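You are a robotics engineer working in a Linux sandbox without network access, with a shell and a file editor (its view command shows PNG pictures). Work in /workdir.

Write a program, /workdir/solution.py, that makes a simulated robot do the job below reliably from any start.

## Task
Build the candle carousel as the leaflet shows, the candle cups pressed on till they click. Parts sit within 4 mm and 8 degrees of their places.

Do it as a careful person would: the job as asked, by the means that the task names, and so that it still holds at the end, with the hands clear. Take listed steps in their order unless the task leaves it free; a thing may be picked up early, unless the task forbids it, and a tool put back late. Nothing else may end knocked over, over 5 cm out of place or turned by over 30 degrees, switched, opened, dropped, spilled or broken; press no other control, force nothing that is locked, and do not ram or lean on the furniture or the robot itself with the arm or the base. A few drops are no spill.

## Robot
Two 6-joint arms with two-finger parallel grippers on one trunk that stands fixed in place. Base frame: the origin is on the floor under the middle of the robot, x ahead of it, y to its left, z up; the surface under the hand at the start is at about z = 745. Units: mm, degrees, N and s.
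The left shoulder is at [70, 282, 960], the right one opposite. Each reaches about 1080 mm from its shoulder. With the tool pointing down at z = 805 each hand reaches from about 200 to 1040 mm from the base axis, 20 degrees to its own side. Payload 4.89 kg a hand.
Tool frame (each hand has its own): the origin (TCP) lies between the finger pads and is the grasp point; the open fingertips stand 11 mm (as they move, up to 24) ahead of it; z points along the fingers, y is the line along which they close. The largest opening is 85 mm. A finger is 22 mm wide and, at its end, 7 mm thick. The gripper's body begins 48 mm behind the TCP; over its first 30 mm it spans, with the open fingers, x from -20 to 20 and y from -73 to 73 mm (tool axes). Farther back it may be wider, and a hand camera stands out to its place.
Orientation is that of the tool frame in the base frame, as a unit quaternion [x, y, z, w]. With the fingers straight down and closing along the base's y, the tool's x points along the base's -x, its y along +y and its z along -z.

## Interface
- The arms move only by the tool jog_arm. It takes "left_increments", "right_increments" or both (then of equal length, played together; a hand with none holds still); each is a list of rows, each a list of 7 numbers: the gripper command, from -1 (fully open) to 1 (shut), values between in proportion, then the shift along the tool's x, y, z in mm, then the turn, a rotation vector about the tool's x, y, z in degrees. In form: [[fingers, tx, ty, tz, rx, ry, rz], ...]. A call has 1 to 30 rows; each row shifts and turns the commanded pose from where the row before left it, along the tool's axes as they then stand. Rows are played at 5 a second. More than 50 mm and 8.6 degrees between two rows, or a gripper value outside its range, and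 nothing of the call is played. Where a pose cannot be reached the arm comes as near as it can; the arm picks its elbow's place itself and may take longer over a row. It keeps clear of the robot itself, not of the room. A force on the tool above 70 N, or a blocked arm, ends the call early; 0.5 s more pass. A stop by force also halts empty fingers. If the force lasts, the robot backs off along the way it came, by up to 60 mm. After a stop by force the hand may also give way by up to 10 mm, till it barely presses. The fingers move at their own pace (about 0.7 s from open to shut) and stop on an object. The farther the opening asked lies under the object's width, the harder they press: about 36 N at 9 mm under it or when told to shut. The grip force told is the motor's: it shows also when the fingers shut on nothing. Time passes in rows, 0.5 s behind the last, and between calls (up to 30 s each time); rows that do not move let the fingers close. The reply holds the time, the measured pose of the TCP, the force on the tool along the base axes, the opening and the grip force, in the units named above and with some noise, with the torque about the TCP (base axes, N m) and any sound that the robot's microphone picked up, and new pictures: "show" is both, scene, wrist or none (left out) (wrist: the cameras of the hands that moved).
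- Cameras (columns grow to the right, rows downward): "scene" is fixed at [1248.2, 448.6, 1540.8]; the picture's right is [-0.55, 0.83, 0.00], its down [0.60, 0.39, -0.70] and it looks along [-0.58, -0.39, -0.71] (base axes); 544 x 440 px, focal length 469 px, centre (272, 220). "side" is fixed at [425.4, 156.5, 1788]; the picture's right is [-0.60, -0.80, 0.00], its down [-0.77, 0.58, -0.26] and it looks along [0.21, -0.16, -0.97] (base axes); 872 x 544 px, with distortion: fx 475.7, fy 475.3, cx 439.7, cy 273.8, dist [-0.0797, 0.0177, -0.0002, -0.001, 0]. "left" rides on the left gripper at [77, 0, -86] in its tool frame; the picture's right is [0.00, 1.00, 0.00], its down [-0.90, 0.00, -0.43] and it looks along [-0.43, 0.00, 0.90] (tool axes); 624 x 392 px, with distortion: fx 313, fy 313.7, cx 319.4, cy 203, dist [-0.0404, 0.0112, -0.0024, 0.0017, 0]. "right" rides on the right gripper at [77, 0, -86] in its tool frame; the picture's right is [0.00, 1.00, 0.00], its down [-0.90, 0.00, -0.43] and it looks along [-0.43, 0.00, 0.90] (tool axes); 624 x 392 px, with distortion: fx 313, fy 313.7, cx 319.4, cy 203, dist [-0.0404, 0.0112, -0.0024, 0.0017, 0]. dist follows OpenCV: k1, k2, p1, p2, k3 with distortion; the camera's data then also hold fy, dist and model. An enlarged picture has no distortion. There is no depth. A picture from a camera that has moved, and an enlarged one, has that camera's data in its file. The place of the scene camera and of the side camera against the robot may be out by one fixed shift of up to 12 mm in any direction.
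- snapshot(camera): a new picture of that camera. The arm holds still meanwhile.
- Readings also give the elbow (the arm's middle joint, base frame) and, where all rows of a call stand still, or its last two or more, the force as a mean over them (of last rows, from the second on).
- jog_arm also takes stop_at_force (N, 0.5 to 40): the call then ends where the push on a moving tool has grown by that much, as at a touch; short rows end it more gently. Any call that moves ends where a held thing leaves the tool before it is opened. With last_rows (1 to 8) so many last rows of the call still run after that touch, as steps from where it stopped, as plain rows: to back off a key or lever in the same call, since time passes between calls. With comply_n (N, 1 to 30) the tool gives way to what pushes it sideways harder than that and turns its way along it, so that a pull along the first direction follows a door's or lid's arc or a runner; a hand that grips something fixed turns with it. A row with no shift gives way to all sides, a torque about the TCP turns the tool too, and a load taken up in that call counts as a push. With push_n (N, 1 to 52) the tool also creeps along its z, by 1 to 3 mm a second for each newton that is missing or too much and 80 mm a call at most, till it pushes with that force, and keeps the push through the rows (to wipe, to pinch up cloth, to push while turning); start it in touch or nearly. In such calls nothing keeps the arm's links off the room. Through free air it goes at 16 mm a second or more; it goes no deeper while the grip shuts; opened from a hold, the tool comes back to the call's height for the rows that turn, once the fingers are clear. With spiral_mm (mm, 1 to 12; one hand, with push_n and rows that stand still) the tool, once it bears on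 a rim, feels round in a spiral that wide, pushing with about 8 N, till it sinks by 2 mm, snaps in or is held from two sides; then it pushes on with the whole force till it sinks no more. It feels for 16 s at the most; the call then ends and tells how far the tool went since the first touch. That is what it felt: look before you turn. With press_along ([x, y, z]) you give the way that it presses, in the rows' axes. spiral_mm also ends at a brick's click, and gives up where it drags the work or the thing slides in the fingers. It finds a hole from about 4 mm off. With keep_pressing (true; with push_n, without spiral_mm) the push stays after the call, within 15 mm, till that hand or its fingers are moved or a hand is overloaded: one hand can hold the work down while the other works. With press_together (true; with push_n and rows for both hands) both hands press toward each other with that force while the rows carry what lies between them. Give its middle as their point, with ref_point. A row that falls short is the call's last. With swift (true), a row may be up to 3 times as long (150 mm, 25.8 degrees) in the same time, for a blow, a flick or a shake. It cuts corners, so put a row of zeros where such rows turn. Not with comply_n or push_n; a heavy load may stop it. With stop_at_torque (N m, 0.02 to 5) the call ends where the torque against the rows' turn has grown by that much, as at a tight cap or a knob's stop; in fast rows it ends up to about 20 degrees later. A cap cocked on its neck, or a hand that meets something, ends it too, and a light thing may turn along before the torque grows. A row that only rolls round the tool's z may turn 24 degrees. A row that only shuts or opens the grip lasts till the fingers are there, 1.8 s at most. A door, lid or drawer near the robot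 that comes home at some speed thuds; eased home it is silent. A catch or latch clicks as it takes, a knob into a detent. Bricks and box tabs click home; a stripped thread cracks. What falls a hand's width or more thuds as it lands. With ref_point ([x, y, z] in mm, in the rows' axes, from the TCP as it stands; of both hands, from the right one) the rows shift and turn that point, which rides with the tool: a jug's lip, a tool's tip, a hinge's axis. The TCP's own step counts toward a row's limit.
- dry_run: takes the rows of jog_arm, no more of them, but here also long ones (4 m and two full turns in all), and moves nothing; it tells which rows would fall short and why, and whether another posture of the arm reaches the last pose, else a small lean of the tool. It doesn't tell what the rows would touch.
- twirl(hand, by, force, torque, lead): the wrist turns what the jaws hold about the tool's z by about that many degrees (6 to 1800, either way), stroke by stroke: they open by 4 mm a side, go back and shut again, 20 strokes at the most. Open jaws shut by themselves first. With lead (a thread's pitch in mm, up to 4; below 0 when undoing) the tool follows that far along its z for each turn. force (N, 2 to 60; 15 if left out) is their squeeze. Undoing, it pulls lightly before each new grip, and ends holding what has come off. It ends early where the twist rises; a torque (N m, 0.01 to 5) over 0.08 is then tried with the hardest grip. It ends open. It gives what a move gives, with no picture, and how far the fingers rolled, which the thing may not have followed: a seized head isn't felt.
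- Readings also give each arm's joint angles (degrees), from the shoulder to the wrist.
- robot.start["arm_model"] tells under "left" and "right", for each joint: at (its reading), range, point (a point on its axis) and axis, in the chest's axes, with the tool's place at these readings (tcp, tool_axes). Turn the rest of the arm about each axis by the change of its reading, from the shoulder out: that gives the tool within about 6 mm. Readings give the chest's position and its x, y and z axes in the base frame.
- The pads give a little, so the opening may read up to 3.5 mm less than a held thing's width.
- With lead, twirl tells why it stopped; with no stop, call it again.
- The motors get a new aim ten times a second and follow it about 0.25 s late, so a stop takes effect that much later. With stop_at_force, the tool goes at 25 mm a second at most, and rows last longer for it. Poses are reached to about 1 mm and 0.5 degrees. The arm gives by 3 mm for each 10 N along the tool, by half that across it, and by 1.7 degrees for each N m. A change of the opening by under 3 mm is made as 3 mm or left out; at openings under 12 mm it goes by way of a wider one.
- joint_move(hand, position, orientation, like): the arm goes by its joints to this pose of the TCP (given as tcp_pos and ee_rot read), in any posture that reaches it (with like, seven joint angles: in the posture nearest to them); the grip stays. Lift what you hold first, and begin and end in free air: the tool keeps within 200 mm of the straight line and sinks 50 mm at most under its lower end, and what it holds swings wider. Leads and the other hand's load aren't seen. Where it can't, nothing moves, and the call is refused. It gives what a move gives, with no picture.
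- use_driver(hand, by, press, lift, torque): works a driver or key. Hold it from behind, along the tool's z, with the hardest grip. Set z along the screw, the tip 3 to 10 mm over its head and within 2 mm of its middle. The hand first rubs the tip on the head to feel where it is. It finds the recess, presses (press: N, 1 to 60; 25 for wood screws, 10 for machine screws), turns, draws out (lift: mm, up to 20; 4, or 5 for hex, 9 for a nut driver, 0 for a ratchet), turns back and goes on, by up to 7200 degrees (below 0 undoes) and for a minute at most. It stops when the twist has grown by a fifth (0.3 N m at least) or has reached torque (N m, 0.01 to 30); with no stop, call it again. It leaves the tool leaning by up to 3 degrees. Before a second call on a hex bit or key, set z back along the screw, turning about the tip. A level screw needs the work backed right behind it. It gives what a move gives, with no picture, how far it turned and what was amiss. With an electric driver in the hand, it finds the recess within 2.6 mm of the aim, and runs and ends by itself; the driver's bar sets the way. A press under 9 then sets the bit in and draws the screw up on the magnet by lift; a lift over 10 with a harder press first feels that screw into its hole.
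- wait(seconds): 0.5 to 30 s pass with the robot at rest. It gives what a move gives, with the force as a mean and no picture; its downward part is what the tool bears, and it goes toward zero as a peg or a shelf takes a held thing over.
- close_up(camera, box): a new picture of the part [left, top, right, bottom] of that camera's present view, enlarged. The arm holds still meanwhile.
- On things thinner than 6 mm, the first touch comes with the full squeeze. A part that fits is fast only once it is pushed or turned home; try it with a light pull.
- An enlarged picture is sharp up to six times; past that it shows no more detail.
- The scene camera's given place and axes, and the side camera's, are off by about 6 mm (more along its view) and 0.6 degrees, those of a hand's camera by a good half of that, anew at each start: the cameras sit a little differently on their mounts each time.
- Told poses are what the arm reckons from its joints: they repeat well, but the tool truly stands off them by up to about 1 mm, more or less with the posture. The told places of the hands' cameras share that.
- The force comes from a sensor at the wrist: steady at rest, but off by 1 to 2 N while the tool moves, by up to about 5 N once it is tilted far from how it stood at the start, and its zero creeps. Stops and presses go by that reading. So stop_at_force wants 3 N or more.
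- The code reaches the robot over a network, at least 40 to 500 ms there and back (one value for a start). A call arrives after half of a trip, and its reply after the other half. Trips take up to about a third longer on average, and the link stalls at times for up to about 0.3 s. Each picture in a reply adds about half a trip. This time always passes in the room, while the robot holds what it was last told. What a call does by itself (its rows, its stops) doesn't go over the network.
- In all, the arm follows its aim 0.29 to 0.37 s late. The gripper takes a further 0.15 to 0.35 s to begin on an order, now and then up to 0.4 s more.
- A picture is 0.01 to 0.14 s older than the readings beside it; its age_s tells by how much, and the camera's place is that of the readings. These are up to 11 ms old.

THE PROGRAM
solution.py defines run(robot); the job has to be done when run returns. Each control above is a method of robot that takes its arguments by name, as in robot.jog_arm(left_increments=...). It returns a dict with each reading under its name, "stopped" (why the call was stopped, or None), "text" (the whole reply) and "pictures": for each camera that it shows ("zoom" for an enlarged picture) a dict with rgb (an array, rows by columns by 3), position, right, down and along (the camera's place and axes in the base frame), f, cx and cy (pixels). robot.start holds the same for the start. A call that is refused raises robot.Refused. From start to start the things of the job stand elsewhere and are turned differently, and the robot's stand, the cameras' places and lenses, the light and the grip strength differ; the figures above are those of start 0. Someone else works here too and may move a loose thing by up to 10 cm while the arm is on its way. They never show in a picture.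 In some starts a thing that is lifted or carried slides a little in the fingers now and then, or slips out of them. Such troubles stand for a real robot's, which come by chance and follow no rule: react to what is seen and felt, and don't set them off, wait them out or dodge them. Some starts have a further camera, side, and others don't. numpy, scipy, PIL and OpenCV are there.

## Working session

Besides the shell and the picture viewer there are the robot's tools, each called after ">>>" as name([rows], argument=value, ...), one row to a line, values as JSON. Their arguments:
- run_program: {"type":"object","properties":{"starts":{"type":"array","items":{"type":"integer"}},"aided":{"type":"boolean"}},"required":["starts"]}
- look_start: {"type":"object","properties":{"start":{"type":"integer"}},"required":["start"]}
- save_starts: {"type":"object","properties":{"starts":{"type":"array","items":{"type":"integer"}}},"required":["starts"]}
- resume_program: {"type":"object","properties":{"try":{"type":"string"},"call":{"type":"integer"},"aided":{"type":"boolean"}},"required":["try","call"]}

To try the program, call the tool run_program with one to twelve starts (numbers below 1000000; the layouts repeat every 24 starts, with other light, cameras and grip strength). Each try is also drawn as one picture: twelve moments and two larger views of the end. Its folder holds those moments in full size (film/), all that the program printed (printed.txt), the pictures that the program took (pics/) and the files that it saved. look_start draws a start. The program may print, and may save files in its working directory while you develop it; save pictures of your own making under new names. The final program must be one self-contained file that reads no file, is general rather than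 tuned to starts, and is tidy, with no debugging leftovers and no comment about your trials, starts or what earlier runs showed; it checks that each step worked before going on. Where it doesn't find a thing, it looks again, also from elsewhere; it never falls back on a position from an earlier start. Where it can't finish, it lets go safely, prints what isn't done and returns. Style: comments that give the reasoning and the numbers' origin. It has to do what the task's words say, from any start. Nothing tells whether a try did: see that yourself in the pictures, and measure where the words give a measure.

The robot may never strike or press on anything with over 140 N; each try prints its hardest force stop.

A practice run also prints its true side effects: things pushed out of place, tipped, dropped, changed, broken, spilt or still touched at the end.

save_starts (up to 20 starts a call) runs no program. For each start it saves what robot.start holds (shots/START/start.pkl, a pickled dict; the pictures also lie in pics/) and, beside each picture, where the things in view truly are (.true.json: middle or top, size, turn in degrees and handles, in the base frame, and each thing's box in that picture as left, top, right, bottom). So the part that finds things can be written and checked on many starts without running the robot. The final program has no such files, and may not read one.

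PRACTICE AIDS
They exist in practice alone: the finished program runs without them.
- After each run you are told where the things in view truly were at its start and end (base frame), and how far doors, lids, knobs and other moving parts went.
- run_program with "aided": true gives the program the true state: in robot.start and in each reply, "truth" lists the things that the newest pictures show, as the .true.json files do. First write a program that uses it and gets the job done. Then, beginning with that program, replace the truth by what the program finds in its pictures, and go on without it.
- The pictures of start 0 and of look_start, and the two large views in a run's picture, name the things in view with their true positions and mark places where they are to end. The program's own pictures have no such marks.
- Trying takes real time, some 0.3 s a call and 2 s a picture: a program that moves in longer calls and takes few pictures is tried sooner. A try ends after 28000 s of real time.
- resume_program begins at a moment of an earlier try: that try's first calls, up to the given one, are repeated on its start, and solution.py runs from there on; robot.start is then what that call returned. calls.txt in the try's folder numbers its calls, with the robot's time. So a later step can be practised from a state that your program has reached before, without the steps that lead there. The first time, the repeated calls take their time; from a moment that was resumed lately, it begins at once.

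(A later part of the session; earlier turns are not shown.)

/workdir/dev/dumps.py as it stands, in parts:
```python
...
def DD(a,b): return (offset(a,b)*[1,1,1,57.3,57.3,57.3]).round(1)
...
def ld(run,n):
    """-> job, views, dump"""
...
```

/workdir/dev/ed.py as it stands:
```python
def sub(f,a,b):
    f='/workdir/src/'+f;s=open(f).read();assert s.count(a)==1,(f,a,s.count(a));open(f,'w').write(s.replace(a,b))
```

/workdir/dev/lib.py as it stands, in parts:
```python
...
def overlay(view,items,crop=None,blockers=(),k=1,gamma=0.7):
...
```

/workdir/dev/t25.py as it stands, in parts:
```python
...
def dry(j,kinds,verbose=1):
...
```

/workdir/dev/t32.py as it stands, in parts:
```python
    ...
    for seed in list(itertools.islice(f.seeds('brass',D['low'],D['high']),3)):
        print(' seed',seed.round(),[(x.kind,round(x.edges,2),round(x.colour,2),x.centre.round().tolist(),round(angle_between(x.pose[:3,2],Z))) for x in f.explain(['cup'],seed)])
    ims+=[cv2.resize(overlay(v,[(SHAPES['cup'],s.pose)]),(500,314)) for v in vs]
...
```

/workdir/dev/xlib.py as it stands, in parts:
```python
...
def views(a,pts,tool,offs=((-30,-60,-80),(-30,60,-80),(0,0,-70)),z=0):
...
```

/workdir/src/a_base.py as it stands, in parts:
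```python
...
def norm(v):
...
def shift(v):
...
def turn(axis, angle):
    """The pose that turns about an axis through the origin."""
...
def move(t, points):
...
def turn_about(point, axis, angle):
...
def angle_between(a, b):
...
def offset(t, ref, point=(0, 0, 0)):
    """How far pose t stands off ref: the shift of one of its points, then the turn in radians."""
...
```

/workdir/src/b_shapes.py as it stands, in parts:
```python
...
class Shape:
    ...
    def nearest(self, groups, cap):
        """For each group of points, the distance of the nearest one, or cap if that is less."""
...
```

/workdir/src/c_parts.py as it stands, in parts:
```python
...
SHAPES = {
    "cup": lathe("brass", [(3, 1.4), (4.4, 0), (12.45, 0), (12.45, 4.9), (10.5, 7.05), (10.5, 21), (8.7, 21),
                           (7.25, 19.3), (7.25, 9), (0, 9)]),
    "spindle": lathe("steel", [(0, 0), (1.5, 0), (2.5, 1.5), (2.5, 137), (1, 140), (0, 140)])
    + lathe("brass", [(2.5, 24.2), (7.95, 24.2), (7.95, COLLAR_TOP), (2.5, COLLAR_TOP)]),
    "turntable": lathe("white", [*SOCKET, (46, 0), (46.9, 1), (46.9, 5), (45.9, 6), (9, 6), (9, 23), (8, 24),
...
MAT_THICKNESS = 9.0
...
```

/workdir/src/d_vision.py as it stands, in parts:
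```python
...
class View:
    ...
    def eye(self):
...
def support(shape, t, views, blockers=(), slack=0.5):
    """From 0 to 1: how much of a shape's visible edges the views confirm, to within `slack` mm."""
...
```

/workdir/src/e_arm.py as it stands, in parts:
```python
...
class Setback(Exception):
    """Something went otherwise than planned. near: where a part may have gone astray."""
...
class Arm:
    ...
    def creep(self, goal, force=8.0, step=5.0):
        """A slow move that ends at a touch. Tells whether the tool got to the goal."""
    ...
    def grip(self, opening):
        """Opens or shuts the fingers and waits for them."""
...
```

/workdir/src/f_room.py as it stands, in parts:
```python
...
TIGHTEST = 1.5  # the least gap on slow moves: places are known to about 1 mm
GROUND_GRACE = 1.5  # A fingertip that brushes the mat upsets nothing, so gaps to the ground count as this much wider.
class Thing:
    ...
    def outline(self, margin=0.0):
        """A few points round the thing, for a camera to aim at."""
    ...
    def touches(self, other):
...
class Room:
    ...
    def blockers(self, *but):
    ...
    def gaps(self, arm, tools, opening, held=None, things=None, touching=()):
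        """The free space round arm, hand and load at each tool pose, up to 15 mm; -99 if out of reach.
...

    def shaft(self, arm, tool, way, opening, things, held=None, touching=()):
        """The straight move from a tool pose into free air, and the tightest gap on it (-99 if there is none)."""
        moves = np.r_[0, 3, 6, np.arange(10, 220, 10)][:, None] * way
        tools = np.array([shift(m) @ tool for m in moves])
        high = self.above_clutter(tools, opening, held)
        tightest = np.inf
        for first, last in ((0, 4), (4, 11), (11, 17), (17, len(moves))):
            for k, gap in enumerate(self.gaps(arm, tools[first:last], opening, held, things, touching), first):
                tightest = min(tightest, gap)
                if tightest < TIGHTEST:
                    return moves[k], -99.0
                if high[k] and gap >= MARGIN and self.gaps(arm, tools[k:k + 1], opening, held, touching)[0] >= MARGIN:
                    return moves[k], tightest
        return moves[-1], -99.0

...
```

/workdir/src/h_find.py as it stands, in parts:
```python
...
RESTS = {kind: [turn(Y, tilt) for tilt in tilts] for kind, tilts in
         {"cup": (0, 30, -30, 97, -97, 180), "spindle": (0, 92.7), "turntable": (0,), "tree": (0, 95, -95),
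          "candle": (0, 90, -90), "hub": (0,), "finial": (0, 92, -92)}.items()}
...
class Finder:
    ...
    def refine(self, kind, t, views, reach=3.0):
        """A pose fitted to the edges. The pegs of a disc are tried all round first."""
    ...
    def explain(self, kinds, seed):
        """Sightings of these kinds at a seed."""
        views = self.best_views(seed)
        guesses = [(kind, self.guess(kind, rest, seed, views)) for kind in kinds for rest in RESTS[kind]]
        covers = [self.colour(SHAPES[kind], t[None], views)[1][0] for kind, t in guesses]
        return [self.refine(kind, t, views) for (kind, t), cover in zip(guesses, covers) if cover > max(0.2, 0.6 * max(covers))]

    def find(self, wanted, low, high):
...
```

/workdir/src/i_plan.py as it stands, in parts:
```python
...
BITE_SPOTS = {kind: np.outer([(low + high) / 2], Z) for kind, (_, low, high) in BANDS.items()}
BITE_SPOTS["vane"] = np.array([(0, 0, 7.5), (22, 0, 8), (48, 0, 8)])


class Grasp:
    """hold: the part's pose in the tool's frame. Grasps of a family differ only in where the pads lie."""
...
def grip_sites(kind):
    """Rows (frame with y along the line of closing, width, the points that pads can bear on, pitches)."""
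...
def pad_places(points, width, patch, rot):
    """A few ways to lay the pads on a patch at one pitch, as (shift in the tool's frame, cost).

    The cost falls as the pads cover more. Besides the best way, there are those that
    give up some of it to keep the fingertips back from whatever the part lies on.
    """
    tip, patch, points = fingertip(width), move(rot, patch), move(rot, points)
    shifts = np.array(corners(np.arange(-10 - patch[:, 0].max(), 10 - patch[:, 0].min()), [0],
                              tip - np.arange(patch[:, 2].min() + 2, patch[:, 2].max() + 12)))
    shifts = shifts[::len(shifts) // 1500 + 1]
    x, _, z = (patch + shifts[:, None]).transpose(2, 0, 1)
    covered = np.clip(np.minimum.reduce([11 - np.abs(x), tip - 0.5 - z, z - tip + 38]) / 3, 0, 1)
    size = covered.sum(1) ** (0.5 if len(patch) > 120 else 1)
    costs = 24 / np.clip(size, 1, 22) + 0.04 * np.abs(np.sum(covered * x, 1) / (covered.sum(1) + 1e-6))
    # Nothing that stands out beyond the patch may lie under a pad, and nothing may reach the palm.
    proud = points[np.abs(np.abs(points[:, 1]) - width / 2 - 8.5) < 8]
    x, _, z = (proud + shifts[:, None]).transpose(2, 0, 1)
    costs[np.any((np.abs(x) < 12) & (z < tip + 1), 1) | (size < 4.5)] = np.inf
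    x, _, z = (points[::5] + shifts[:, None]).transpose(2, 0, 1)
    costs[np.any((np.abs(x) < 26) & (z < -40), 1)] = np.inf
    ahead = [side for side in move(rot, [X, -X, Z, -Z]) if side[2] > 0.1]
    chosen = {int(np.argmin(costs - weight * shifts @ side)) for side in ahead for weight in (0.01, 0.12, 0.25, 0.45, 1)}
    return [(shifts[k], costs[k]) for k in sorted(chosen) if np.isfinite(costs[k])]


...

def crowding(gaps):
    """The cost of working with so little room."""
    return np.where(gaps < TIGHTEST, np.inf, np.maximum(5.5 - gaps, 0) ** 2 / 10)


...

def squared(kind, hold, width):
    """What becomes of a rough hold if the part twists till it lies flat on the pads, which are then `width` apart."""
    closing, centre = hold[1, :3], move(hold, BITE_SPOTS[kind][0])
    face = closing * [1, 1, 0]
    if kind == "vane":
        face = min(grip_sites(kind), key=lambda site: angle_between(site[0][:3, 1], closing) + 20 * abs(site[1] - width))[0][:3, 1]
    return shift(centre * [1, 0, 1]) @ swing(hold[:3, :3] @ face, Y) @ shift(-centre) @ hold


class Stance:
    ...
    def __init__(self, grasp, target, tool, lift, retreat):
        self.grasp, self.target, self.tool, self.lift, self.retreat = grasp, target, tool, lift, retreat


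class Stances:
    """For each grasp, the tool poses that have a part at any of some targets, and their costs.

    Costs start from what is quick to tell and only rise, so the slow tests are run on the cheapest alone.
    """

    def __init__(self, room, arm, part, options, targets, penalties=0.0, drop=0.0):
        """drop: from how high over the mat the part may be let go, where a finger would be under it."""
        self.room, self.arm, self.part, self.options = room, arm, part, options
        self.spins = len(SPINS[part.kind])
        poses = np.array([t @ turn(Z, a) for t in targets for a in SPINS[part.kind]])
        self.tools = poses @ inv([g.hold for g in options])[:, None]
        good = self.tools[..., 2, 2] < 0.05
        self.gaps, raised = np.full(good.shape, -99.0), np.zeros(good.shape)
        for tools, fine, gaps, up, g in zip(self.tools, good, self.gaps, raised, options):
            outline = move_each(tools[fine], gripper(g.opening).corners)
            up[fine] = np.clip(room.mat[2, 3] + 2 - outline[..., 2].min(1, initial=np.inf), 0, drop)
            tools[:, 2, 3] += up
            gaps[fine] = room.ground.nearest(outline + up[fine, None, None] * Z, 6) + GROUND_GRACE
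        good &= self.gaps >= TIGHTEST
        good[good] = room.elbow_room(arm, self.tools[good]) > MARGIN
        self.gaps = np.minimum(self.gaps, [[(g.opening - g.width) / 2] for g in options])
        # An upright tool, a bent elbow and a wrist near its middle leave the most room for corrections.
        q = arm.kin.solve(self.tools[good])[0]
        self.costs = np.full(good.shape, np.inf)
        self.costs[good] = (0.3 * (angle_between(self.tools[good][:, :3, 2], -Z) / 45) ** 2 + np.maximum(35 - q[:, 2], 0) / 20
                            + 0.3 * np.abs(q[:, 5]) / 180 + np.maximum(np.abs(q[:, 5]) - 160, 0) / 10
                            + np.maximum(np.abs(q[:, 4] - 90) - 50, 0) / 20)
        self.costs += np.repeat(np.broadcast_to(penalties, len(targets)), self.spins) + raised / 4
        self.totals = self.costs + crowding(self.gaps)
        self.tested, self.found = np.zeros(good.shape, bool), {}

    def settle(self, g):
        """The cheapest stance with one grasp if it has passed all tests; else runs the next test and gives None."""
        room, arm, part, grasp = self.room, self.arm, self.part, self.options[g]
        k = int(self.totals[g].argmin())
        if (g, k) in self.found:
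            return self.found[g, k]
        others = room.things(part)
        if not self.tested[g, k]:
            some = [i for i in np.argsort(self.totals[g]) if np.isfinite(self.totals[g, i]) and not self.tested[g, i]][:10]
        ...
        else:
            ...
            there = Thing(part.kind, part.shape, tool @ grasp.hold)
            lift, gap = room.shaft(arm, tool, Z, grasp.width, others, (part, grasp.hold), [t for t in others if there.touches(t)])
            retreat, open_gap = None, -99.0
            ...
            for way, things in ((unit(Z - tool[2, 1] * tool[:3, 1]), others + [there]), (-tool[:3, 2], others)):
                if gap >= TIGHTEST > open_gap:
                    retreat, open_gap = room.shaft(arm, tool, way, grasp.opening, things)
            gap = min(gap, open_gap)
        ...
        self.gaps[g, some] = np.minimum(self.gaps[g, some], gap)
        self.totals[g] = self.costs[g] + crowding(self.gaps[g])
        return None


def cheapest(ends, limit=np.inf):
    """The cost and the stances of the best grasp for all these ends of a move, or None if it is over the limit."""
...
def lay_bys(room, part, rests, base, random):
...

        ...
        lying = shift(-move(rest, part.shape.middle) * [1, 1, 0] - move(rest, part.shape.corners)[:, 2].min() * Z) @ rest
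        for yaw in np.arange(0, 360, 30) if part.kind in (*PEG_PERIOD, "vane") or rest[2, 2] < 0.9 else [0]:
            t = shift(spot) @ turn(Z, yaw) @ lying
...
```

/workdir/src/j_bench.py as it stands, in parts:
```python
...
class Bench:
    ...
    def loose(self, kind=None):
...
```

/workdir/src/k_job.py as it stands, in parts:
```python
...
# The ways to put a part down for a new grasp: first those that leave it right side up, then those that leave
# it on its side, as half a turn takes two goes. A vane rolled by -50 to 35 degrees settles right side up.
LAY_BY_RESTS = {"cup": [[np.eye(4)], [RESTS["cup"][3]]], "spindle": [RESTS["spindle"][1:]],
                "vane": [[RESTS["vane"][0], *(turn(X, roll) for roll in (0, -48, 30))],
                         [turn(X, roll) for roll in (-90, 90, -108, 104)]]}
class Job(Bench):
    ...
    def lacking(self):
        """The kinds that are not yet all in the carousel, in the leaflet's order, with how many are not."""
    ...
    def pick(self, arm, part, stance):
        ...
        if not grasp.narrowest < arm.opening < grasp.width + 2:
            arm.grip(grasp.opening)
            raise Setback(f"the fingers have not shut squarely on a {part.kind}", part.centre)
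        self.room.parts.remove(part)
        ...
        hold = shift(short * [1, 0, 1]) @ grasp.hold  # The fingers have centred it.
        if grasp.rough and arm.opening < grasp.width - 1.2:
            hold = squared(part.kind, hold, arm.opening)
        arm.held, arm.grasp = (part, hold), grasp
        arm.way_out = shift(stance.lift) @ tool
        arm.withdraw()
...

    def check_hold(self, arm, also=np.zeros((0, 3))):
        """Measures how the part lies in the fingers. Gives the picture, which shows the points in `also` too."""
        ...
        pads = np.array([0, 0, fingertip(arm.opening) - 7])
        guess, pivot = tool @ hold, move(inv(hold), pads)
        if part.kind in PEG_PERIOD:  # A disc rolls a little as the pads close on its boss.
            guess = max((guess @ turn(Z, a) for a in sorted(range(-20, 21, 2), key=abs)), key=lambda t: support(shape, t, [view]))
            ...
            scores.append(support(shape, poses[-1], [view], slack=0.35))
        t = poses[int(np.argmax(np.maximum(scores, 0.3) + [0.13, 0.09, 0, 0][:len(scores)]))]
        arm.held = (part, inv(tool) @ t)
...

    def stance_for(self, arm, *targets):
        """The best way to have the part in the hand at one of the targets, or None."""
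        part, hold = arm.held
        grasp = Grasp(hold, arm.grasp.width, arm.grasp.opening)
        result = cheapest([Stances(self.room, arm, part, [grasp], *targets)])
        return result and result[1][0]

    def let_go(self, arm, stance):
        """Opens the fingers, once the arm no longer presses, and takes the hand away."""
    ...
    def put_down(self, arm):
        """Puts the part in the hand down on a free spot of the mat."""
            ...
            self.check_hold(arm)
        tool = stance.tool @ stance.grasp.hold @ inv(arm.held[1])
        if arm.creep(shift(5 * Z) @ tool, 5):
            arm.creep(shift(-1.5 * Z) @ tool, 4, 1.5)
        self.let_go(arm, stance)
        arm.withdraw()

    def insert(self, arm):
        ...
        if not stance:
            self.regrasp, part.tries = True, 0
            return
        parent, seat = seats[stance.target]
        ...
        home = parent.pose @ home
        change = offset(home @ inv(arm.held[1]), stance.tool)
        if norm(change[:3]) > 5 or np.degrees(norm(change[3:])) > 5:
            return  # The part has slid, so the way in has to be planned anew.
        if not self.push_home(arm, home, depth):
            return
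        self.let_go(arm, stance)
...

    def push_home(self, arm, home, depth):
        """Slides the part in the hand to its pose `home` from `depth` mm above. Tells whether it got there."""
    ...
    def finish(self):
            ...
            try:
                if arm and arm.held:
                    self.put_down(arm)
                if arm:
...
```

View /workdir/tmp/a.png

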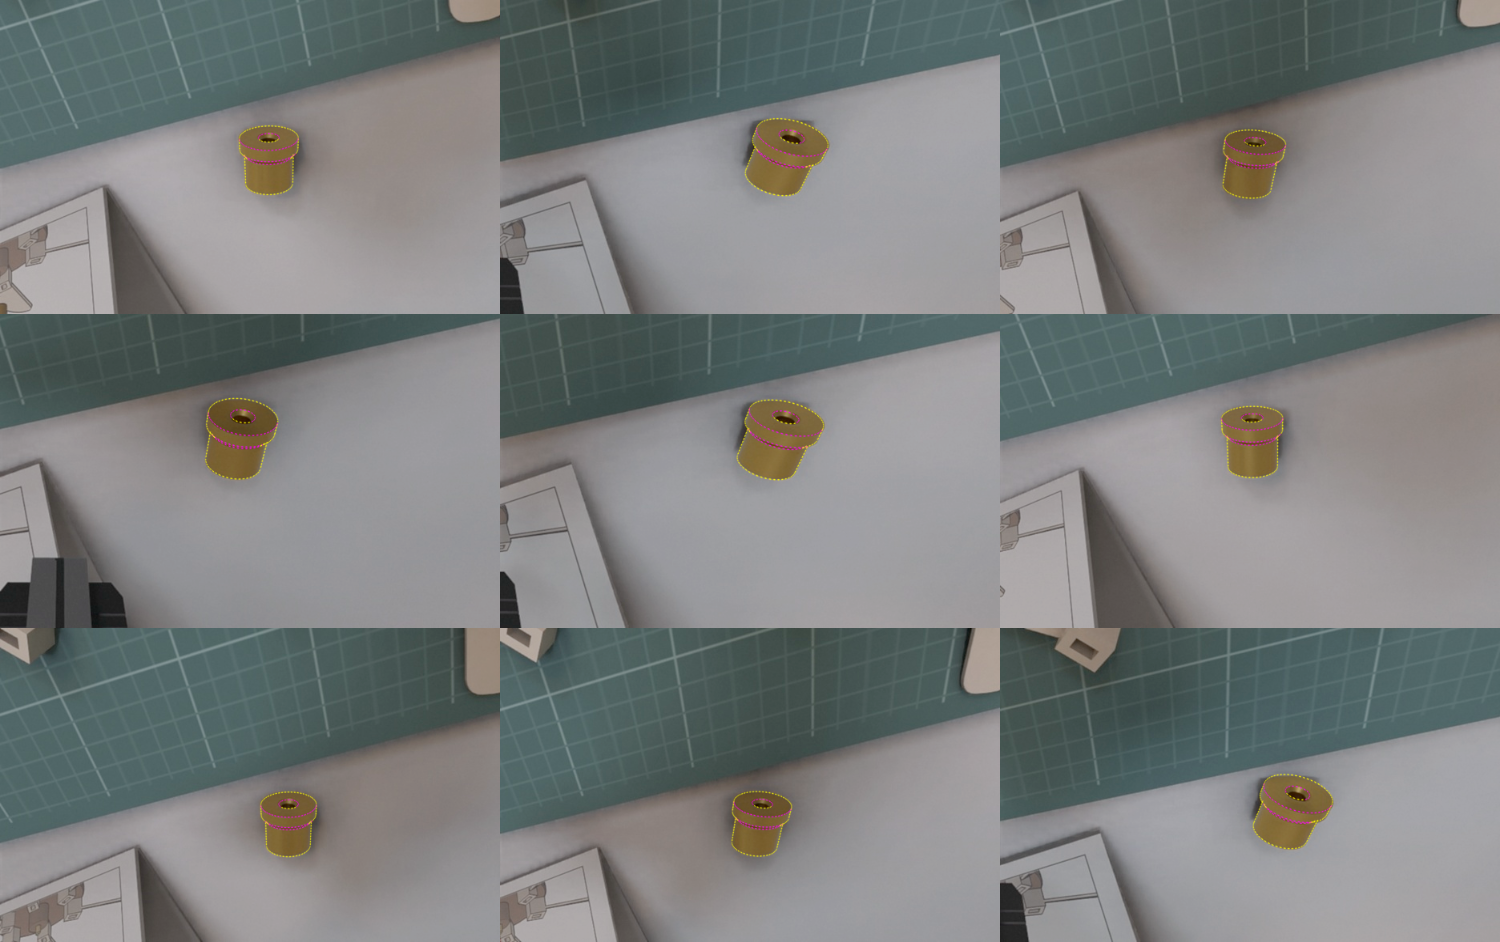

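```bash
cd /workdir/dev && export OMP_NUM_THREADS=1 OPENBLAS_NUM_THREADS=1 && cp -r ../src ../tmp/src_021 && cat > e1.py <<'E'
from ed import sub
# tolerance once the part is in the hand
sub('f_room.py','''    def shaft(self, arm, tool, way, opening, things, held=None, touching=()):
        """The straight move from a tool pose into free air, and the tightest gap on it (-99 if there is none)."""''',
'''    def shaft(self, arm, tool, way, opening, things, held=None, touching=(), least=TIGHTEST):
        """The straight move from a tool pose into free air, and the tightest gap on it (-99 if under `least`)."""''')
sub('f_room.py','if tightest < TIGHTEST:','if tightest < least:')
sub('i_plan.py','''def crowding(gaps):
    """The cost of working with so little room."""
    return np.where(gaps < TIGHTEST, np.inf,''','''def crowding(gaps, least=TIGHTEST):
    """The cost of working with so little room."""
    return np.where(gaps < least, np.inf,''')
sub('i_plan.py','for weight in (0.01, 0.12, 0.25, 0.45, 1)}','for weight in (0.01, 0.12, 0.25, 0.45, 0.65, 1)}')
sub('i_plan.py','''targets, penalties=0.0, drop=0.0):
        """drop: from how high over the mat the part may be let go, where a finger would be under it."""
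        self.room, self.arm, self.part, self.options = room, arm, part, options''','''targets, penalties=0.0, drop=0.0, least=TIGHTEST):
        """drop: from how high over the mat the part may be let go, where a finger would be under it."""
        self.room, self.arm, self.part, self.options, self.least = room, arm, part, options, least''')
sub('i_plan.py','good = self.tools[..., 2, 2] < 0.05','good = angle_between(self.tools[..., :3, 2], -Z) < STEEPEST')
sub('i_plan.py','''            gaps[fine] = room.ground.nearest(outline + up[fine, None, None] * Z, 6) + GROUND_GRACE
        good &= self.gaps >= TIGHTEST''','''            outline = outline + up[fine, None, None] * Z
            # Nor may the hand hang below the table's edge, where its camera would see nothing.
            over_table = outline[..., 2].min(1, initial=np.inf) - room.mat[2, 3] + MAT_THICKNESS
            gaps[fine] = np.minimum(room.ground.nearest(outline, 6), over_table) + GROUND_GRACE
        good &= self.gaps >= least''')
sub('i_plan.py','self.totals = self.costs + crowding(self.gaps)','self.totals = self.costs + crowding(self.gaps, least)')
sub('i_plan.py','''            lift, gap = room.shaft(arm, tool, Z, grasp.width, others, (part, grasp.hold), [t for t in others if there.touches(t)])''',
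'''            touching = [thing for thing in others if there.touches(thing)]
            lift, gap = room.shaft(arm, tool, Z, grasp.width, others, (part, grasp.hold), touching, self.least)''')
sub('i_plan.py','''                if gap >= TIGHTEST > open_gap:
                    retreat, open_gap = room.shaft(arm, tool, way, grasp.opening, things)''','''                if gap >= self.least > open_gap:
                    retreat, open_gap = room.shaft(arm, tool, way, grasp.opening, things, least=self.least)''')
sub('i_plan.py','self.totals[g] = self.costs[g] + crowding(self.gaps[g])','self.totals[g] = self.costs[g] + crowding(self.gaps[g], self.least)')
sub('i_plan.py','''BITE_SPOTS["vane"] = np.array([(0, 0, 7.5), (22, 0, 8), (48, 0, 8)])
''','''BITE_SPOTS["vane"] = np.array([(0, 0, 7.5), (22, 0, 8), (48, 0, 8)])
STEEPEST = 80.0  # the tool's greatest tilt from upright; beyond it the wrist comes down to the table
''')
sub('i_plan.py','or rest[2, 2] < 0.9 else [0]','or rest[2, 2] < 1 else [0]')
sub('k_job.py','''        """The best way to have the part in the hand at one of the targets, or None."""
        part, hold = arm.held
        grasp = Grasp(hold, arm.grasp.width, arm.grasp.opening)
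        result = cheapest([Stances(self.room, arm, part, [grasp], *targets)])''','''        """The best way to have the part in the hand at one of the targets, or None.

        The hold has been measured by now, so the gaps that were planned for its errors may be used up.
        """
        part, hold = arm.held
        grasp = Grasp(hold, arm.grasp.width, arm.grasp.opening)
        result = cheapest([Stances(self.room, arm, part, [grasp], *targets, least=0.2)])''')
sub('k_job.py','''# it on its side, as half a turn takes two goes. A vane rolled by -50 to 35 degrees settles right side up.
LAY_BY_RESTS = {"cup": [[np.eye(4)], [RESTS["cup"][3]]], "spindle": [RESTS["spindle"][1:]],
''','''# it on its side, as half a turn takes two goes. A vane rolled by -50 to 35 degrees settles right side up;
# so do a cup and a finial that lean by much less than the 55 and 38 degrees at which they would tip over.
LAY_BY_RESTS = {"cup": [[np.eye(4), turn(Y, 25)], [RESTS["cup"][3]]], "spindle": [RESTS["spindle"][1:]],
                "finial": [[np.eye(4), turn(Y, 20)]],
''')
sub('k_job.py','''        if grasp.rough and arm.opening < grasp.width - 1.2:
            hold = squared(part.kind, hold, arm.opening)
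''','')
sub('k_job.py','''        guess, pivot = tool @ hold, move(inv(hold), pads)
''','''        if arm.grasp.rough:  # The part may have twisted till it lies flat; a narrower opening points to that.
            stories = [(hold, 0), (squared(part.kind, hold, arm.opening), 0.2 * (arm.opening < arm.grasp.width - 1.2))]
            hold = max(stories, key=lambda story: support(shape, tool @ story[0], [view], slack=1.5) + story[1])[0]
        guess, pivot = tool @ hold, move(inv(hold), pads)
''')
sub('k_job.py','np.maximum(scores, 0.3) + [0.13','np.maximum(scores, 0.42) + [0.13')
sub('k_job.py','''        tool = stance.tool @ stance.grasp.hold @ inv(arm.held[1])
        if arm.creep(shift(5 * Z) @ tool, 5):''','''        tool = stance.tool @ stance.grasp.hold @ inv(arm.held[1])
        if not stance.allows(tool):
            return
        if arm.creep(shift(5 * Z) @ tool, 5):''')
sub('k_job.py','''        change = offset(home @ inv(arm.held[1]), stance.tool)
        if norm(change[:3]) > 5 or np.degrees(norm(change[3:])) > 5:
            return  # The part has slid, so the way in has to be planned anew.
        if not self.push_home(arm, home, depth):
            return''','''        if not (stance.allows(home @ inv(arm.held[1])) and self.push_home(arm, home, depth)):
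            return''')
sub('i_plan.py','''        self.grasp, self.target, self.tool, self.lift, self.retreat = grasp, target, tool, lift, retreat
''','''        self.grasp, self.target, self.tool, self.lift, self.retreat = grasp, target, tool, lift, retreat

    def allows(self, tool):
        """Whether a corrected pose is near enough to do without new planning. It isn't once the part has slid."""
        change = offset(tool, self.tool)
        return norm(change[:3]) < 5 and np.degrees(norm(change[3:])) < 5
''')
sub('k_job.py','''            self.regrasp, part.tries = True, 0
            return''','''            arm.grasp.cost += 1  # so that another grasp gets its turn
            self.regrasp, part.tries = True, 0
            return''')
sub('k_job.py','''            arm.grip(grasp.opening)
            raise Setback(f"the fingers have not''','''            grasp.cost += 0.5
            arm.grip(grasp.opening)
            raise Setback(f"the fingers have not''')
# squat parts
sub('h_find.py','''        return [self.refine(kind, t, views) for (kind, t), cover in zip(guesses, covers) if cover > max(0.2, 0.6 * max(covers))]
''','''        guesses = [guess for guess, cover in zip(guesses, covers) if cover > max(0.2, 0.6 * max(covers))]
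        seen = [self.refine(kind, t, views) for kind, t in guesses]
        if all(s.edges < 0.6 for s in seen):  # The colour of a squat part tells where it is, but hardly which way it points.
            for kind, t in guesses:
                shape = SHAPES[kind]
                if shape.radius < 20 and abs(t[2, 2]) < 0.95:
                    turns = [turn_about(move(t, shape.middle), Z, a) @ t for a in range(0, 360, 15)]
                    seen.append(self.refine(kind, max(turns, key=lambda t: support(shape, t, views[:2], slack=1.8)), views))
        return seen
''')
E
python3 e1.py && cat lib.py | head -20 && python3 -c "
from lib import *
print({k:round(s.radius,1) for k,s in SHAPES.items()})" && sed -i 's/x.centre.round().tolist(),round(angle_between(x.pose\[:3,2\],Z)))/round(angle_between(x.pose[:3,2],Z)))/; s/round(x.edges,2),round(x.colour,2),/float(round(x.edges,2)),/' t32.py && time python3 t32.py
```

```text
import sys,os,pickle,glob,time
sys.path.insert(0,'/workdir');sys.path.insert(0,'/workdir/dev')
for _f in sorted(glob.glob('/workdir/src/*.py')):
    exec(compile(open(_f).read(),_f,'exec'),globals())
from mont import mont
from util import truth,matframe
np.set_printoptions(precision=2,suppress=True,linewidth=170)
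def overlay(view,items,crop=None,blockers=(),k=1,gamma=0.7):
    im=(255*(view.rgb[...,::-1]/255.)**gamma).astype(np.uint8)
    if k!=1: im=cv2.resize(im,None,fx=k,fy=k,interpolation=cv2.INTER_CUBIC)
    im=np.ascontiguousarray(im)
    for shape,t in items:
        e,w=visible_edges(shape,t,view,blockers)
        if not len(e): continue
        a=view.project(move(t,e[:,:3]-0.3*e[:,3:6]));b=view.project(move(t,e[:,:3]+0.3*e[:,3:6]))
        for p,q,ww in zip(a,b,w):
            cv2.line(im,tuple((((p+.5)*k-.5)*16).astype(int).tolist()),tuple((((q+.5)*k-.5)*16).astype(int).tolist()),(0,255,255) if ww==1 else (255,0,255),1,cv2.LINE_AA,4)
    return im
def undist(p):
    if p.get('dist') is None or not np.any(p['dist']): return p
{'cup': np.float64(16.3), 'spindle': np.float64(70.0), 'turntable': np.float64(48.2), 'tree': np.float64(25.9), 'candle': np.float64(31.5), 'hub': np.float64(48.3), 'vane': np.float64(37.6), 'finial': np.float64(18.0)}
cup[967 184 754]t92
14 [129. 247.] [219. 337.] [175.8  294.61   0.65]
true start 0.7312832843814647 0.6690703059367465 [-0.2  0.2  0.4  4.4  0.2  0.3]
 seed [971. 184. 752.] [('cup', 0.29, 4), ('cup', 0.29, 36), ('cup', 0.27, 46), ('cup', 0.32, 83), ('cup', 0.34, 90), ('cup', 0.32, 168), ('cup', 0.35, 34), ('cup', 0.33, 32), ('cup', 0.72, 93), ('cup', 0.73, 94)]
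 seed [956. 181. 770.] [('cup', 0.29, 6), ('cup', 0.3, 34), ('cup', 0.27, 27), ('cup', 0.33, 85), ('cup', 0.37, 87), ('cup', 0.34, 174), ('cup', 0.33, 32), ('cup', 0.34, 32), ('cup', 0.72, 93), ('cup', 0.73, 93)]
 seed [962. 196. 752.] [('cup', 0.26, 5), ('cup', 0.31, 24), ('cup', 0.25, 37), ('cup', 0.33, 84), ('cup', 0.37, 88), ('cup', 0.32, 172), ('cup', 0.31, 26), ('cup', 0.33, 32), ('cup', 0.72, 93), ('cup', 0.73, 93)]
15 [144. 250.] [234. 340.] [175.8  294.61   0.65]
true start 0.7515867972265324 0.6682420539421674 [-0.3 -0.   0.9  6.6 -0.2 -0. ]
 seed [971. 184. 752.] [('cup', 0.31, 0), ('cup', 0.3, 22), ('cup', 0.25, 26), ('cup', 0.35, 83), ('cup', 0.33, 92), ('cup', 0.33, 174), ('cup', 0.3, 23), ('cup', 0.3, 25), ('cup', 0.75, 94), ('cup', 0.74, 94)]
 seed [956. 181. 770.] [('cup', 0.23, 7), ('cup', 0.34, 29), ('cup', 0.3, 25), ('cup', 0.75, 94), ('cup', 0.35, 91), ('cup', 0.34, 171)]
 seed [962. 196. 752.] [('cup', 0.31, 0), ('cup', 0.33, 32), ('cup', 0.24, 27), ('cup', 0.36, 83), ('cup', 0.35, 92), ('cup', 0.34, 171), ('cup', 0.33, 32), ('cup', 0.3, 24), ('cup', 0.75, 94), ('cup', 0.75, 94)]
16 [114. 244.] [204. 334.] [175.8  294.61   0.65]
true start 0.6898108436986672 0.6703642421582083 [-0.4 -0.   0.9  5.5 -0.3  0.4]
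 seed [971. 184. 752.] [('cup', 0.28, 3), ('cup', 0.34, 30), ('cup', 0.28, 42), ('cup', 0.35, 84), ('cup', 0.36, 91), ('cup', 0.27, 177), ('cup', 0.34, 28), ('cup', 0.35, 34), ('cup', 0.69, 93), ('cup', 0.68, 93)]
 seed [956. 181. 770.] [('cup', 0.28, 4), ('cup', 0.32, 26), ('cup', 0.29, 29), ('cup', 0.36, 83), ('cup', 0.36, 91), ('cup', 0.33, 170), ('cup', 0.34, 26), ('cup', 0.37, 31), ('cup', 0.67, 93), ('cup', 0.69, 93)]
 seed [962. 196. 752.] [('cup', 0.28, 4), ('cup', 0.32, 31), ('cup', 0.28, 35), ('cup', 0.2, 89), ('cup', 0.36, 91), ('cup', 0.29, 180), ('cup', 0.35, 29), ('cup', 0.34, 34), ('cup', 0.34, 82), ('cup', 0.67, 93)]
real	0m7.631s
user	0m7.255s
sys	0m0.124s
```

```bash
cd /workdir/dev && export OMP_NUM_THREADS=1 OPENBLAS_NUM_THREADS=1 && python3 - <<'E'
from ed import sub
sub('k_job.py','''                if arm and arm.held:
                    self.put_down(arm)''','''                while arm and arm.held:
                    self.put_down(arm)''')
E
cat > t29.py <<'E'
from dumps import *
cases=[('020_start%d'%s,n) for s,n in [(0,3),(3,8),(3,13),(6,8),(11,3),(13,3),(13,8),(19,8),(19,14),(21,3),(21,13),(1,3)]]+[('021_start14',90),('021_start9',39),('021_start5',56)]
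ims=[]
for s,n in cases:
    j,vs,D=ld(s,n);arm=j.active;v=vs[0];part=arm.held[0];was=D['was'];v.blockers=v.blockers[:1]
    arm.grasp.rough=True
    arm.held=(part,was);h=arm.held[1];arm.look=lambda p:v;t0=time.time();j.check_hold(arm);v.blockers=v.blockers[:1]
    print(s,n,'w',arm.opening,round(arm.grasp.width,1),'then',DD(arm.held[1],h),'sup %.2f'%support(part.shape,v.tool@arm.held[1],[v],slack=.35),'%.1fs'%(time.time()-t0))
    ims.append(cv2.resize(overlay(v,[(part.shape,v.tool@arm.held[1])]),(400,251)))
cv2.imwrite('/workdir/tmp/a.png',np.vstack([np.hstack(ims[i:i+3]) for i in range(0,15,3)]))
E
python3 t29.py; cat t25.py
```

```text
020_start0 3 w 14.7 16.7 then [ 0.2  0.1 -0.4 14.9 -0.5  0.1] sup 0.82 0.1s
020_start3 8 w 15.2 18.6 then [  0.7  -0.4   1.4 -20.4 -14.6  21.8] sup 0.95 0.4s
020_start3 13 w 11.6 17.2 then [ -3.1   3.6   5.6 -28.7 -18.6   3.2] sup 0.88 0.3s
020_start6 8 w 15.3 21.6 then [  2.1  -4.1  -0.1  -9.4   0.2 -35.6] sup 0.21 0.5s
020_start11 3 w 12.4 18.3 then [ 2.1 -3.5  3.5 27.5  8.1  7.7] sup 0.77 0.1s
020_start13 3 w 11.2 16.8 then [ -1.3   3.2  -0.7 -18.9  -6.8 -10.7] sup 0.79 0.1s
020_start13 8 w 12.5 18.3 then [ 1.6 -3.5  2.9 27.6  6.8  7.8] sup 0.76 0.1s
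020_start19 8 w 11.3 19.2 then [-0.1 -3.1  0.4 26.2  0.5 13.8] sup 0.77 0.1s
020_start19 14 w 15.1 17.3 then [  1.   -2.8   2.    8.9   0.4 -15. ] sup 0.71 0.1s
020_start21 3 w 11.3 22.3 then [ 2.6 -3.1  1.3 25.5  0.1 41.4] sup 0.80 0.1s
020_start21 13 w 11.3 17.6 then [  0.6   3.9   1.2 -31.5  -0.1  10.8] sup 0.61 0.0s
020_start1 3 w 18.8 19.0 then [ 0.3 -0.  -0.3 32.   0.1 21.5] sup 0.40 0.5s
021_start14 90 w 15.3 16.4 then [  0.1   2.2   0.3 -12.1  -1.8   6.7] sup 0.87 0.1s
021_start9 39 w 22.0 23.1 then [-2.6 -3.3 -1.8 -5.9  0.1 11.4] sup 0.84 0.1s
021_start5 56 w 13.6 14.0 then [-0.1  0.2  0.  -0.  -0.3  0.3] sup 0.38 0.4s
from sets import *
def G(plan):
    g=plan[1].grasp;b=inv(g.hold)
    return f"{plan[0].name[0]} {'ROUGH'*g.rough} w{g.width:.1f}/{g.opening} dir{b[:3,2].round(1)} tip{move(b,[0,0,fingertip(g.width)]).round(0)} c{g.cost:.1f} tilts "+'%.0f %.0f'%tuple(angle_between(s.tool[:3,2],-Z) for s in plan[1:])
def dry(j,kinds,verbose=1):
    room=j.room;j.active=None
    for a in j.arms:
        t=heading(room.mat[:3,3]-a.kin.shoulder)*.3;a.at=a.aim=shift(a.kin.shoulder*[1,1,0]+ring(370,t,1080))@leaning(0,0,t)
    stat={}
    for kind in SEATS:
      while kind in j.lacking():
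        if not j.loose(kind): print('none',kind);break
        part=min(j.loose(kind),key=lambda p:(p.tries,-p.centre[2]));t0=time.time();arm=j.arm_for(part.centre)
        seats,poses,pen=j.seat_targets(kind)
        if kind not in kinds: j.mount(part,*seats[0]);room.set_pose(part,poses[0]);continue
        part.tries+=1;part.n=getattr(part,'n',0)+1
        plan=j.plan(part);how='stage' if j.regrasp else 'direct'
        if not plan or part.n>4:
            print('  NO PLAN' if not plan else '  LOOP',N(part),part.pose[2,:3].round(2),'%.1fs'%(time.time()-t0));stat['none']=stat.get('none',0)+1
            if part.tries>1 or part.n>4: j.mount(part,*seats[0]);room.set_pose(part,seat_pose(kind,*seats[0]))
            continue
        g=plan[1].grasp;stat[how]=stat.get(how,0)+1;part.tries=0
        if verbose>1 or verbose and (how!='direct' or time.time()-t0>5): print('  ',how,N(part),G(plan),'tgt',seats[plan[2].target][1] if how=='direct' else plan[2].tool[:2,3].round(),'%.1fs'%(time.time()-t0))
        part.pose=plan[2].tool@g.hold
        if how=='stage':
            t=part.pose;low=move(t,part.shape.corners)[:,2].min()-room.mat[2,3]
            if kind=='vane':
                roll=np.degrees(np.arctan2(t[2,1],t[2,2]));rest=RESTS['vane'][0] if -55<roll<45 else turn(Y,-9)@turn(X,90*np.sign(roll)) if -125<roll<115 else RESTS['vane'][0]@turn(X,180)
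                if verbose: print('        -> roll %.0f drop %.0f'%(roll,low))
                r=turn(Z,heading(t[:3,0]))@rest;c=part.centre;part.pose=shift(c-move(r,part.shape.middle))@r
            part.pose=shift((room.mat[2,3]-move(part.pose,part.shape.corners)[:,2].min())*Z)@part.pose
        if how=='direct': j.mount(part,*seats[plan[2].target])
    print('  ',stat)
if __name__=='__main__':
    kinds=sys.argv[2].split(',') if sys.argv[2]!='all' else list(SEATS)
    for s in map(int,sys.argv[3:]):
        print('==',s);dry(layout(s),kinds,int(sys.argv[1]));sys.stdout.flush()
```

View /workdir/tmp/a.png

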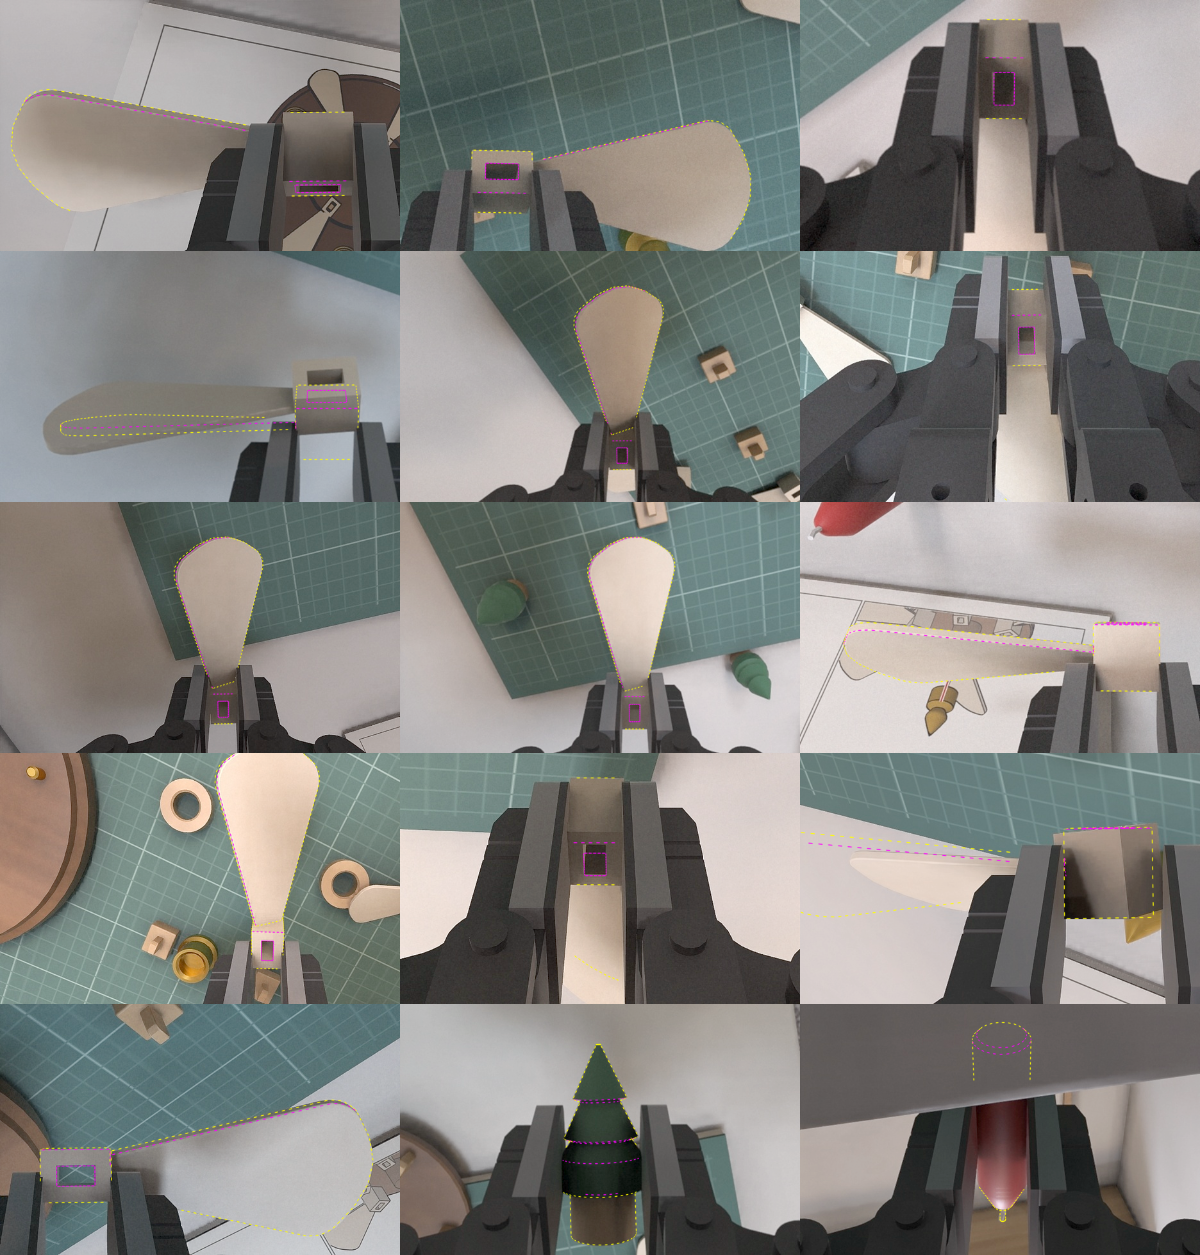

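```bash
cd /workdir/dev && export OMP_NUM_THREADS=1 OPENBLAS_NUM_THREADS=1 && python3 - <<'E'
from ed import sub
sub('k_job.py','''        if arm.grasp.rough:  # The part may have twisted till it lies flat; a narrower opening points to that.
            stories = [(hold, 0), (squared(part.kind, hold, arm.opening), 0.2 * (arm.opening < arm.grasp.width - 1.2))]
            hold = max(stories, key=lambda story: support(shape, tool @ story[0], [view], slack=1.5) + story[1])[0]
''','')
sub('k_job.py','''        arm.held, arm.grasp = (part, hold), grasp
''','''        if grasp.rough:
            hold = squared(part.kind, hold, grasp.width, arm.opening)
        arm.held, arm.grasp = (part, hold), grasp
''')
sub('i_plan.py','''def squared(kind, hold, width):
    """What becomes of a rough hold if the part twists till it lies flat on the pads, which are then `width` apart."""
    closing, centre = hold[1, :3], move(hold, BITE_SPOTS[kind][0])
    face = closing * [1, 1, 0]
    if kind == "vane":
        face = min(grip_sites(kind), key=lambda site: angle_between(site[0][:3, 1], closing) + 20 * abs(site[1] - width))[0][:3, 1]
''','''def squared(kind, hold, planned, width):
    """What has become of a rough hold: the pads' distance tells whether the part has twisted till it lies flat on them."""
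    closing, centre = hold[1, :3], move(hold, BITE_SPOTS[kind][0])
    frame, flat, *_ = min(grip_sites(kind), key=lambda site: angle_between(site[0][:3, 1], closing) + 20 * abs(site[1] - width))
    if abs(width - planned) < abs(width - flat):
        return hold
    face = frame[:3, 1] if kind == "vane" else closing * [1, 1, 0]
''')
E
cat > t33.py <<'E'
from t25 import *
from dumps import ld
for run,n in (('021_start21',118),('021_start14',104),('021_start14',119),('021_start1',108),('021_start5',53),('021_start0',13),('021_start4',20),('021_start9',43)):
    j,vs,D=ld(run,n);print(run,n,D['tag'])
    kind=next(iter(j.lacking()))
    lying=[p for p in j.loose(kind)]
    dry(j,[kind],2)
E
python3 t33.py
```

```text
021_start21 118 review
   stage finial[ 726 -224  761]t102 r  w18.0/31 dir[-1.  0.  0.] tip[-4.  0.  6.] c3.1 tilts 12 12 tgt [ 675. -152.] 9.3s
   stage finial[ 669 -150  761]t102 r  w18.0/31 dir[-1.  0.  0.] tip[-4.  0.  6.] c3.1 tilts 12 12 tgt [675. 151.] 16.0s
   stage finial[669 150 761]t102 l  w18.0/31 dir[-1.  0.  0.] tip[-4.  0.  6.] c3.1 tilts 12 12 tgt [ 675. -152.] 17.6s
   stage finial[ 669 -150  761]t102 r  w18.0/31 dir[-1.  0.  0.] tip[-4.  0.  6.] c3.1 tilts 12 12 tgt [ 675. -152.] 16.6s
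  LOOP finial[ 669 -150  761]t102 [ 0.98 -0.   -0.21] 16.1s
   {'stage': 4, 'none': 1}
021_start14 104 review
   stage finial[ 975 -286  753]t88 r  w18.0/31 dir[ 1.  0. -0.] tip[4. 0. 6.] c3.1 tilts 2 2 tgt [ 679. -155.] 2.6s
   direct finial[ 670 -149  763]t88 r  w18.0/31 dir[-1.   0.  -0.3] tip[-6.  0. 12.] c4.5 tilts 13 75 tgt 0 10.8s
   {'stage': 1, 'direct': 1}
021_start14 119 review
   stage finial[ 670 -149  761]t104 r  w18.0/31 dir[-1.  0.  0.] tip[-4.  0.  6.] c3.1 tilts 14 14 tgt [ 675. -150.] 17.6s
   stage finial[ 670 -149  762]t104 r  w18.0/31 dir[-1.  0.  0.] tip[-4.  0.  6.] c3.1 tilts 14 14 tgt [ 674. -152.] 16.2s
   stage finial[ 670 -149  762]t104 r  w18.0/31 dir[-1.  0.  0.] tip[-4.  0.  6.] c3.1 tilts 14 14 tgt [ 675. -147.] 12.0s
   stage finial[ 670 -149  762]t104 r  w18.0/31 dir[-1.  0.  0.] tip[-4.  0.  6.] c3.1 tilts 14 14 tgt [ 675. -150.] 16.7s
  LOOP finial[ 670 -149  762]t104 [ 0.97 -0.   -0.24] 17.2s
   {'stage': 4, 'none': 1}
021_start1 108 review
   direct finial[ 928 -180  770]t1 r  w18.0/31 dir[-0.  0. -1.] tip[-0.  0.  2.] c3.2 tilts 1 1 tgt 0 3.1s
   {'direct': 1}
021_start5 53 review
   stage candle[976 304 751]t91 l  w13.8/27 dir[ 1.  0. -0.] tip[ 4.  0. 11.] c2.2 tilts 1 1 tgt [ 690. -150.] 0.8s
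   direct candle[ 670 -150  761]t91 r  w13.8/27 dir[-0.7  0.  -0.7] tip[ 2.  0. 27.] c4.4 tilts 46 45 tgt 0 0.9s
   {'stage': 1, 'direct': 1}
021_start0 13 review
   stage cup[615 346 756]t95 l  w21.0/34 dir[-1.   0.  -0.3] tip[-4.  0. 17.] c3.2 tilts 20 50 tgt [ 677. -140.] 3.5s
   direct cup[ 671 -150  768]t25 r  w21.0/34 dir[-0.  0. -1.] tip[-0.  0.  8.] c2.1 tilts 25 0 tgt 2 0.3s
   {'stage': 1, 'direct': 1}
021_start4 20 review
   stage cup[967 184 754]t92 l ROUGH w21.4/34 dir[-1.   0.   0.3] tip[-4.  0. 24.] c4.9 tilts 13 8 tgt [663.  45.] 1.4s
   stage cup[671  49 765]t97 l  w21.0/34 dir[-1.   0.  -0.3] tip[-4.  0. 17.] c3.2 tilts 22 51 tgt [682.  54.] 3.7s
   direct cup[671  49 769]t25 l  w21.0/34 dir[ 0.3  0.  -1. ] tip[2. 0. 9.] c2.3 tilts 40 15 tgt 2 0.5s
   {'stage': 2, 'direct': 1}
021_start9 43 review
   direct tree[ 670 -151  763]t104 r  w21.8/35 dir[-1.   0.  -0.3] tip[-4.  0. 15.] c3.7 tilts 29 74 tgt 1 0.4s
   {'direct': 1}
```

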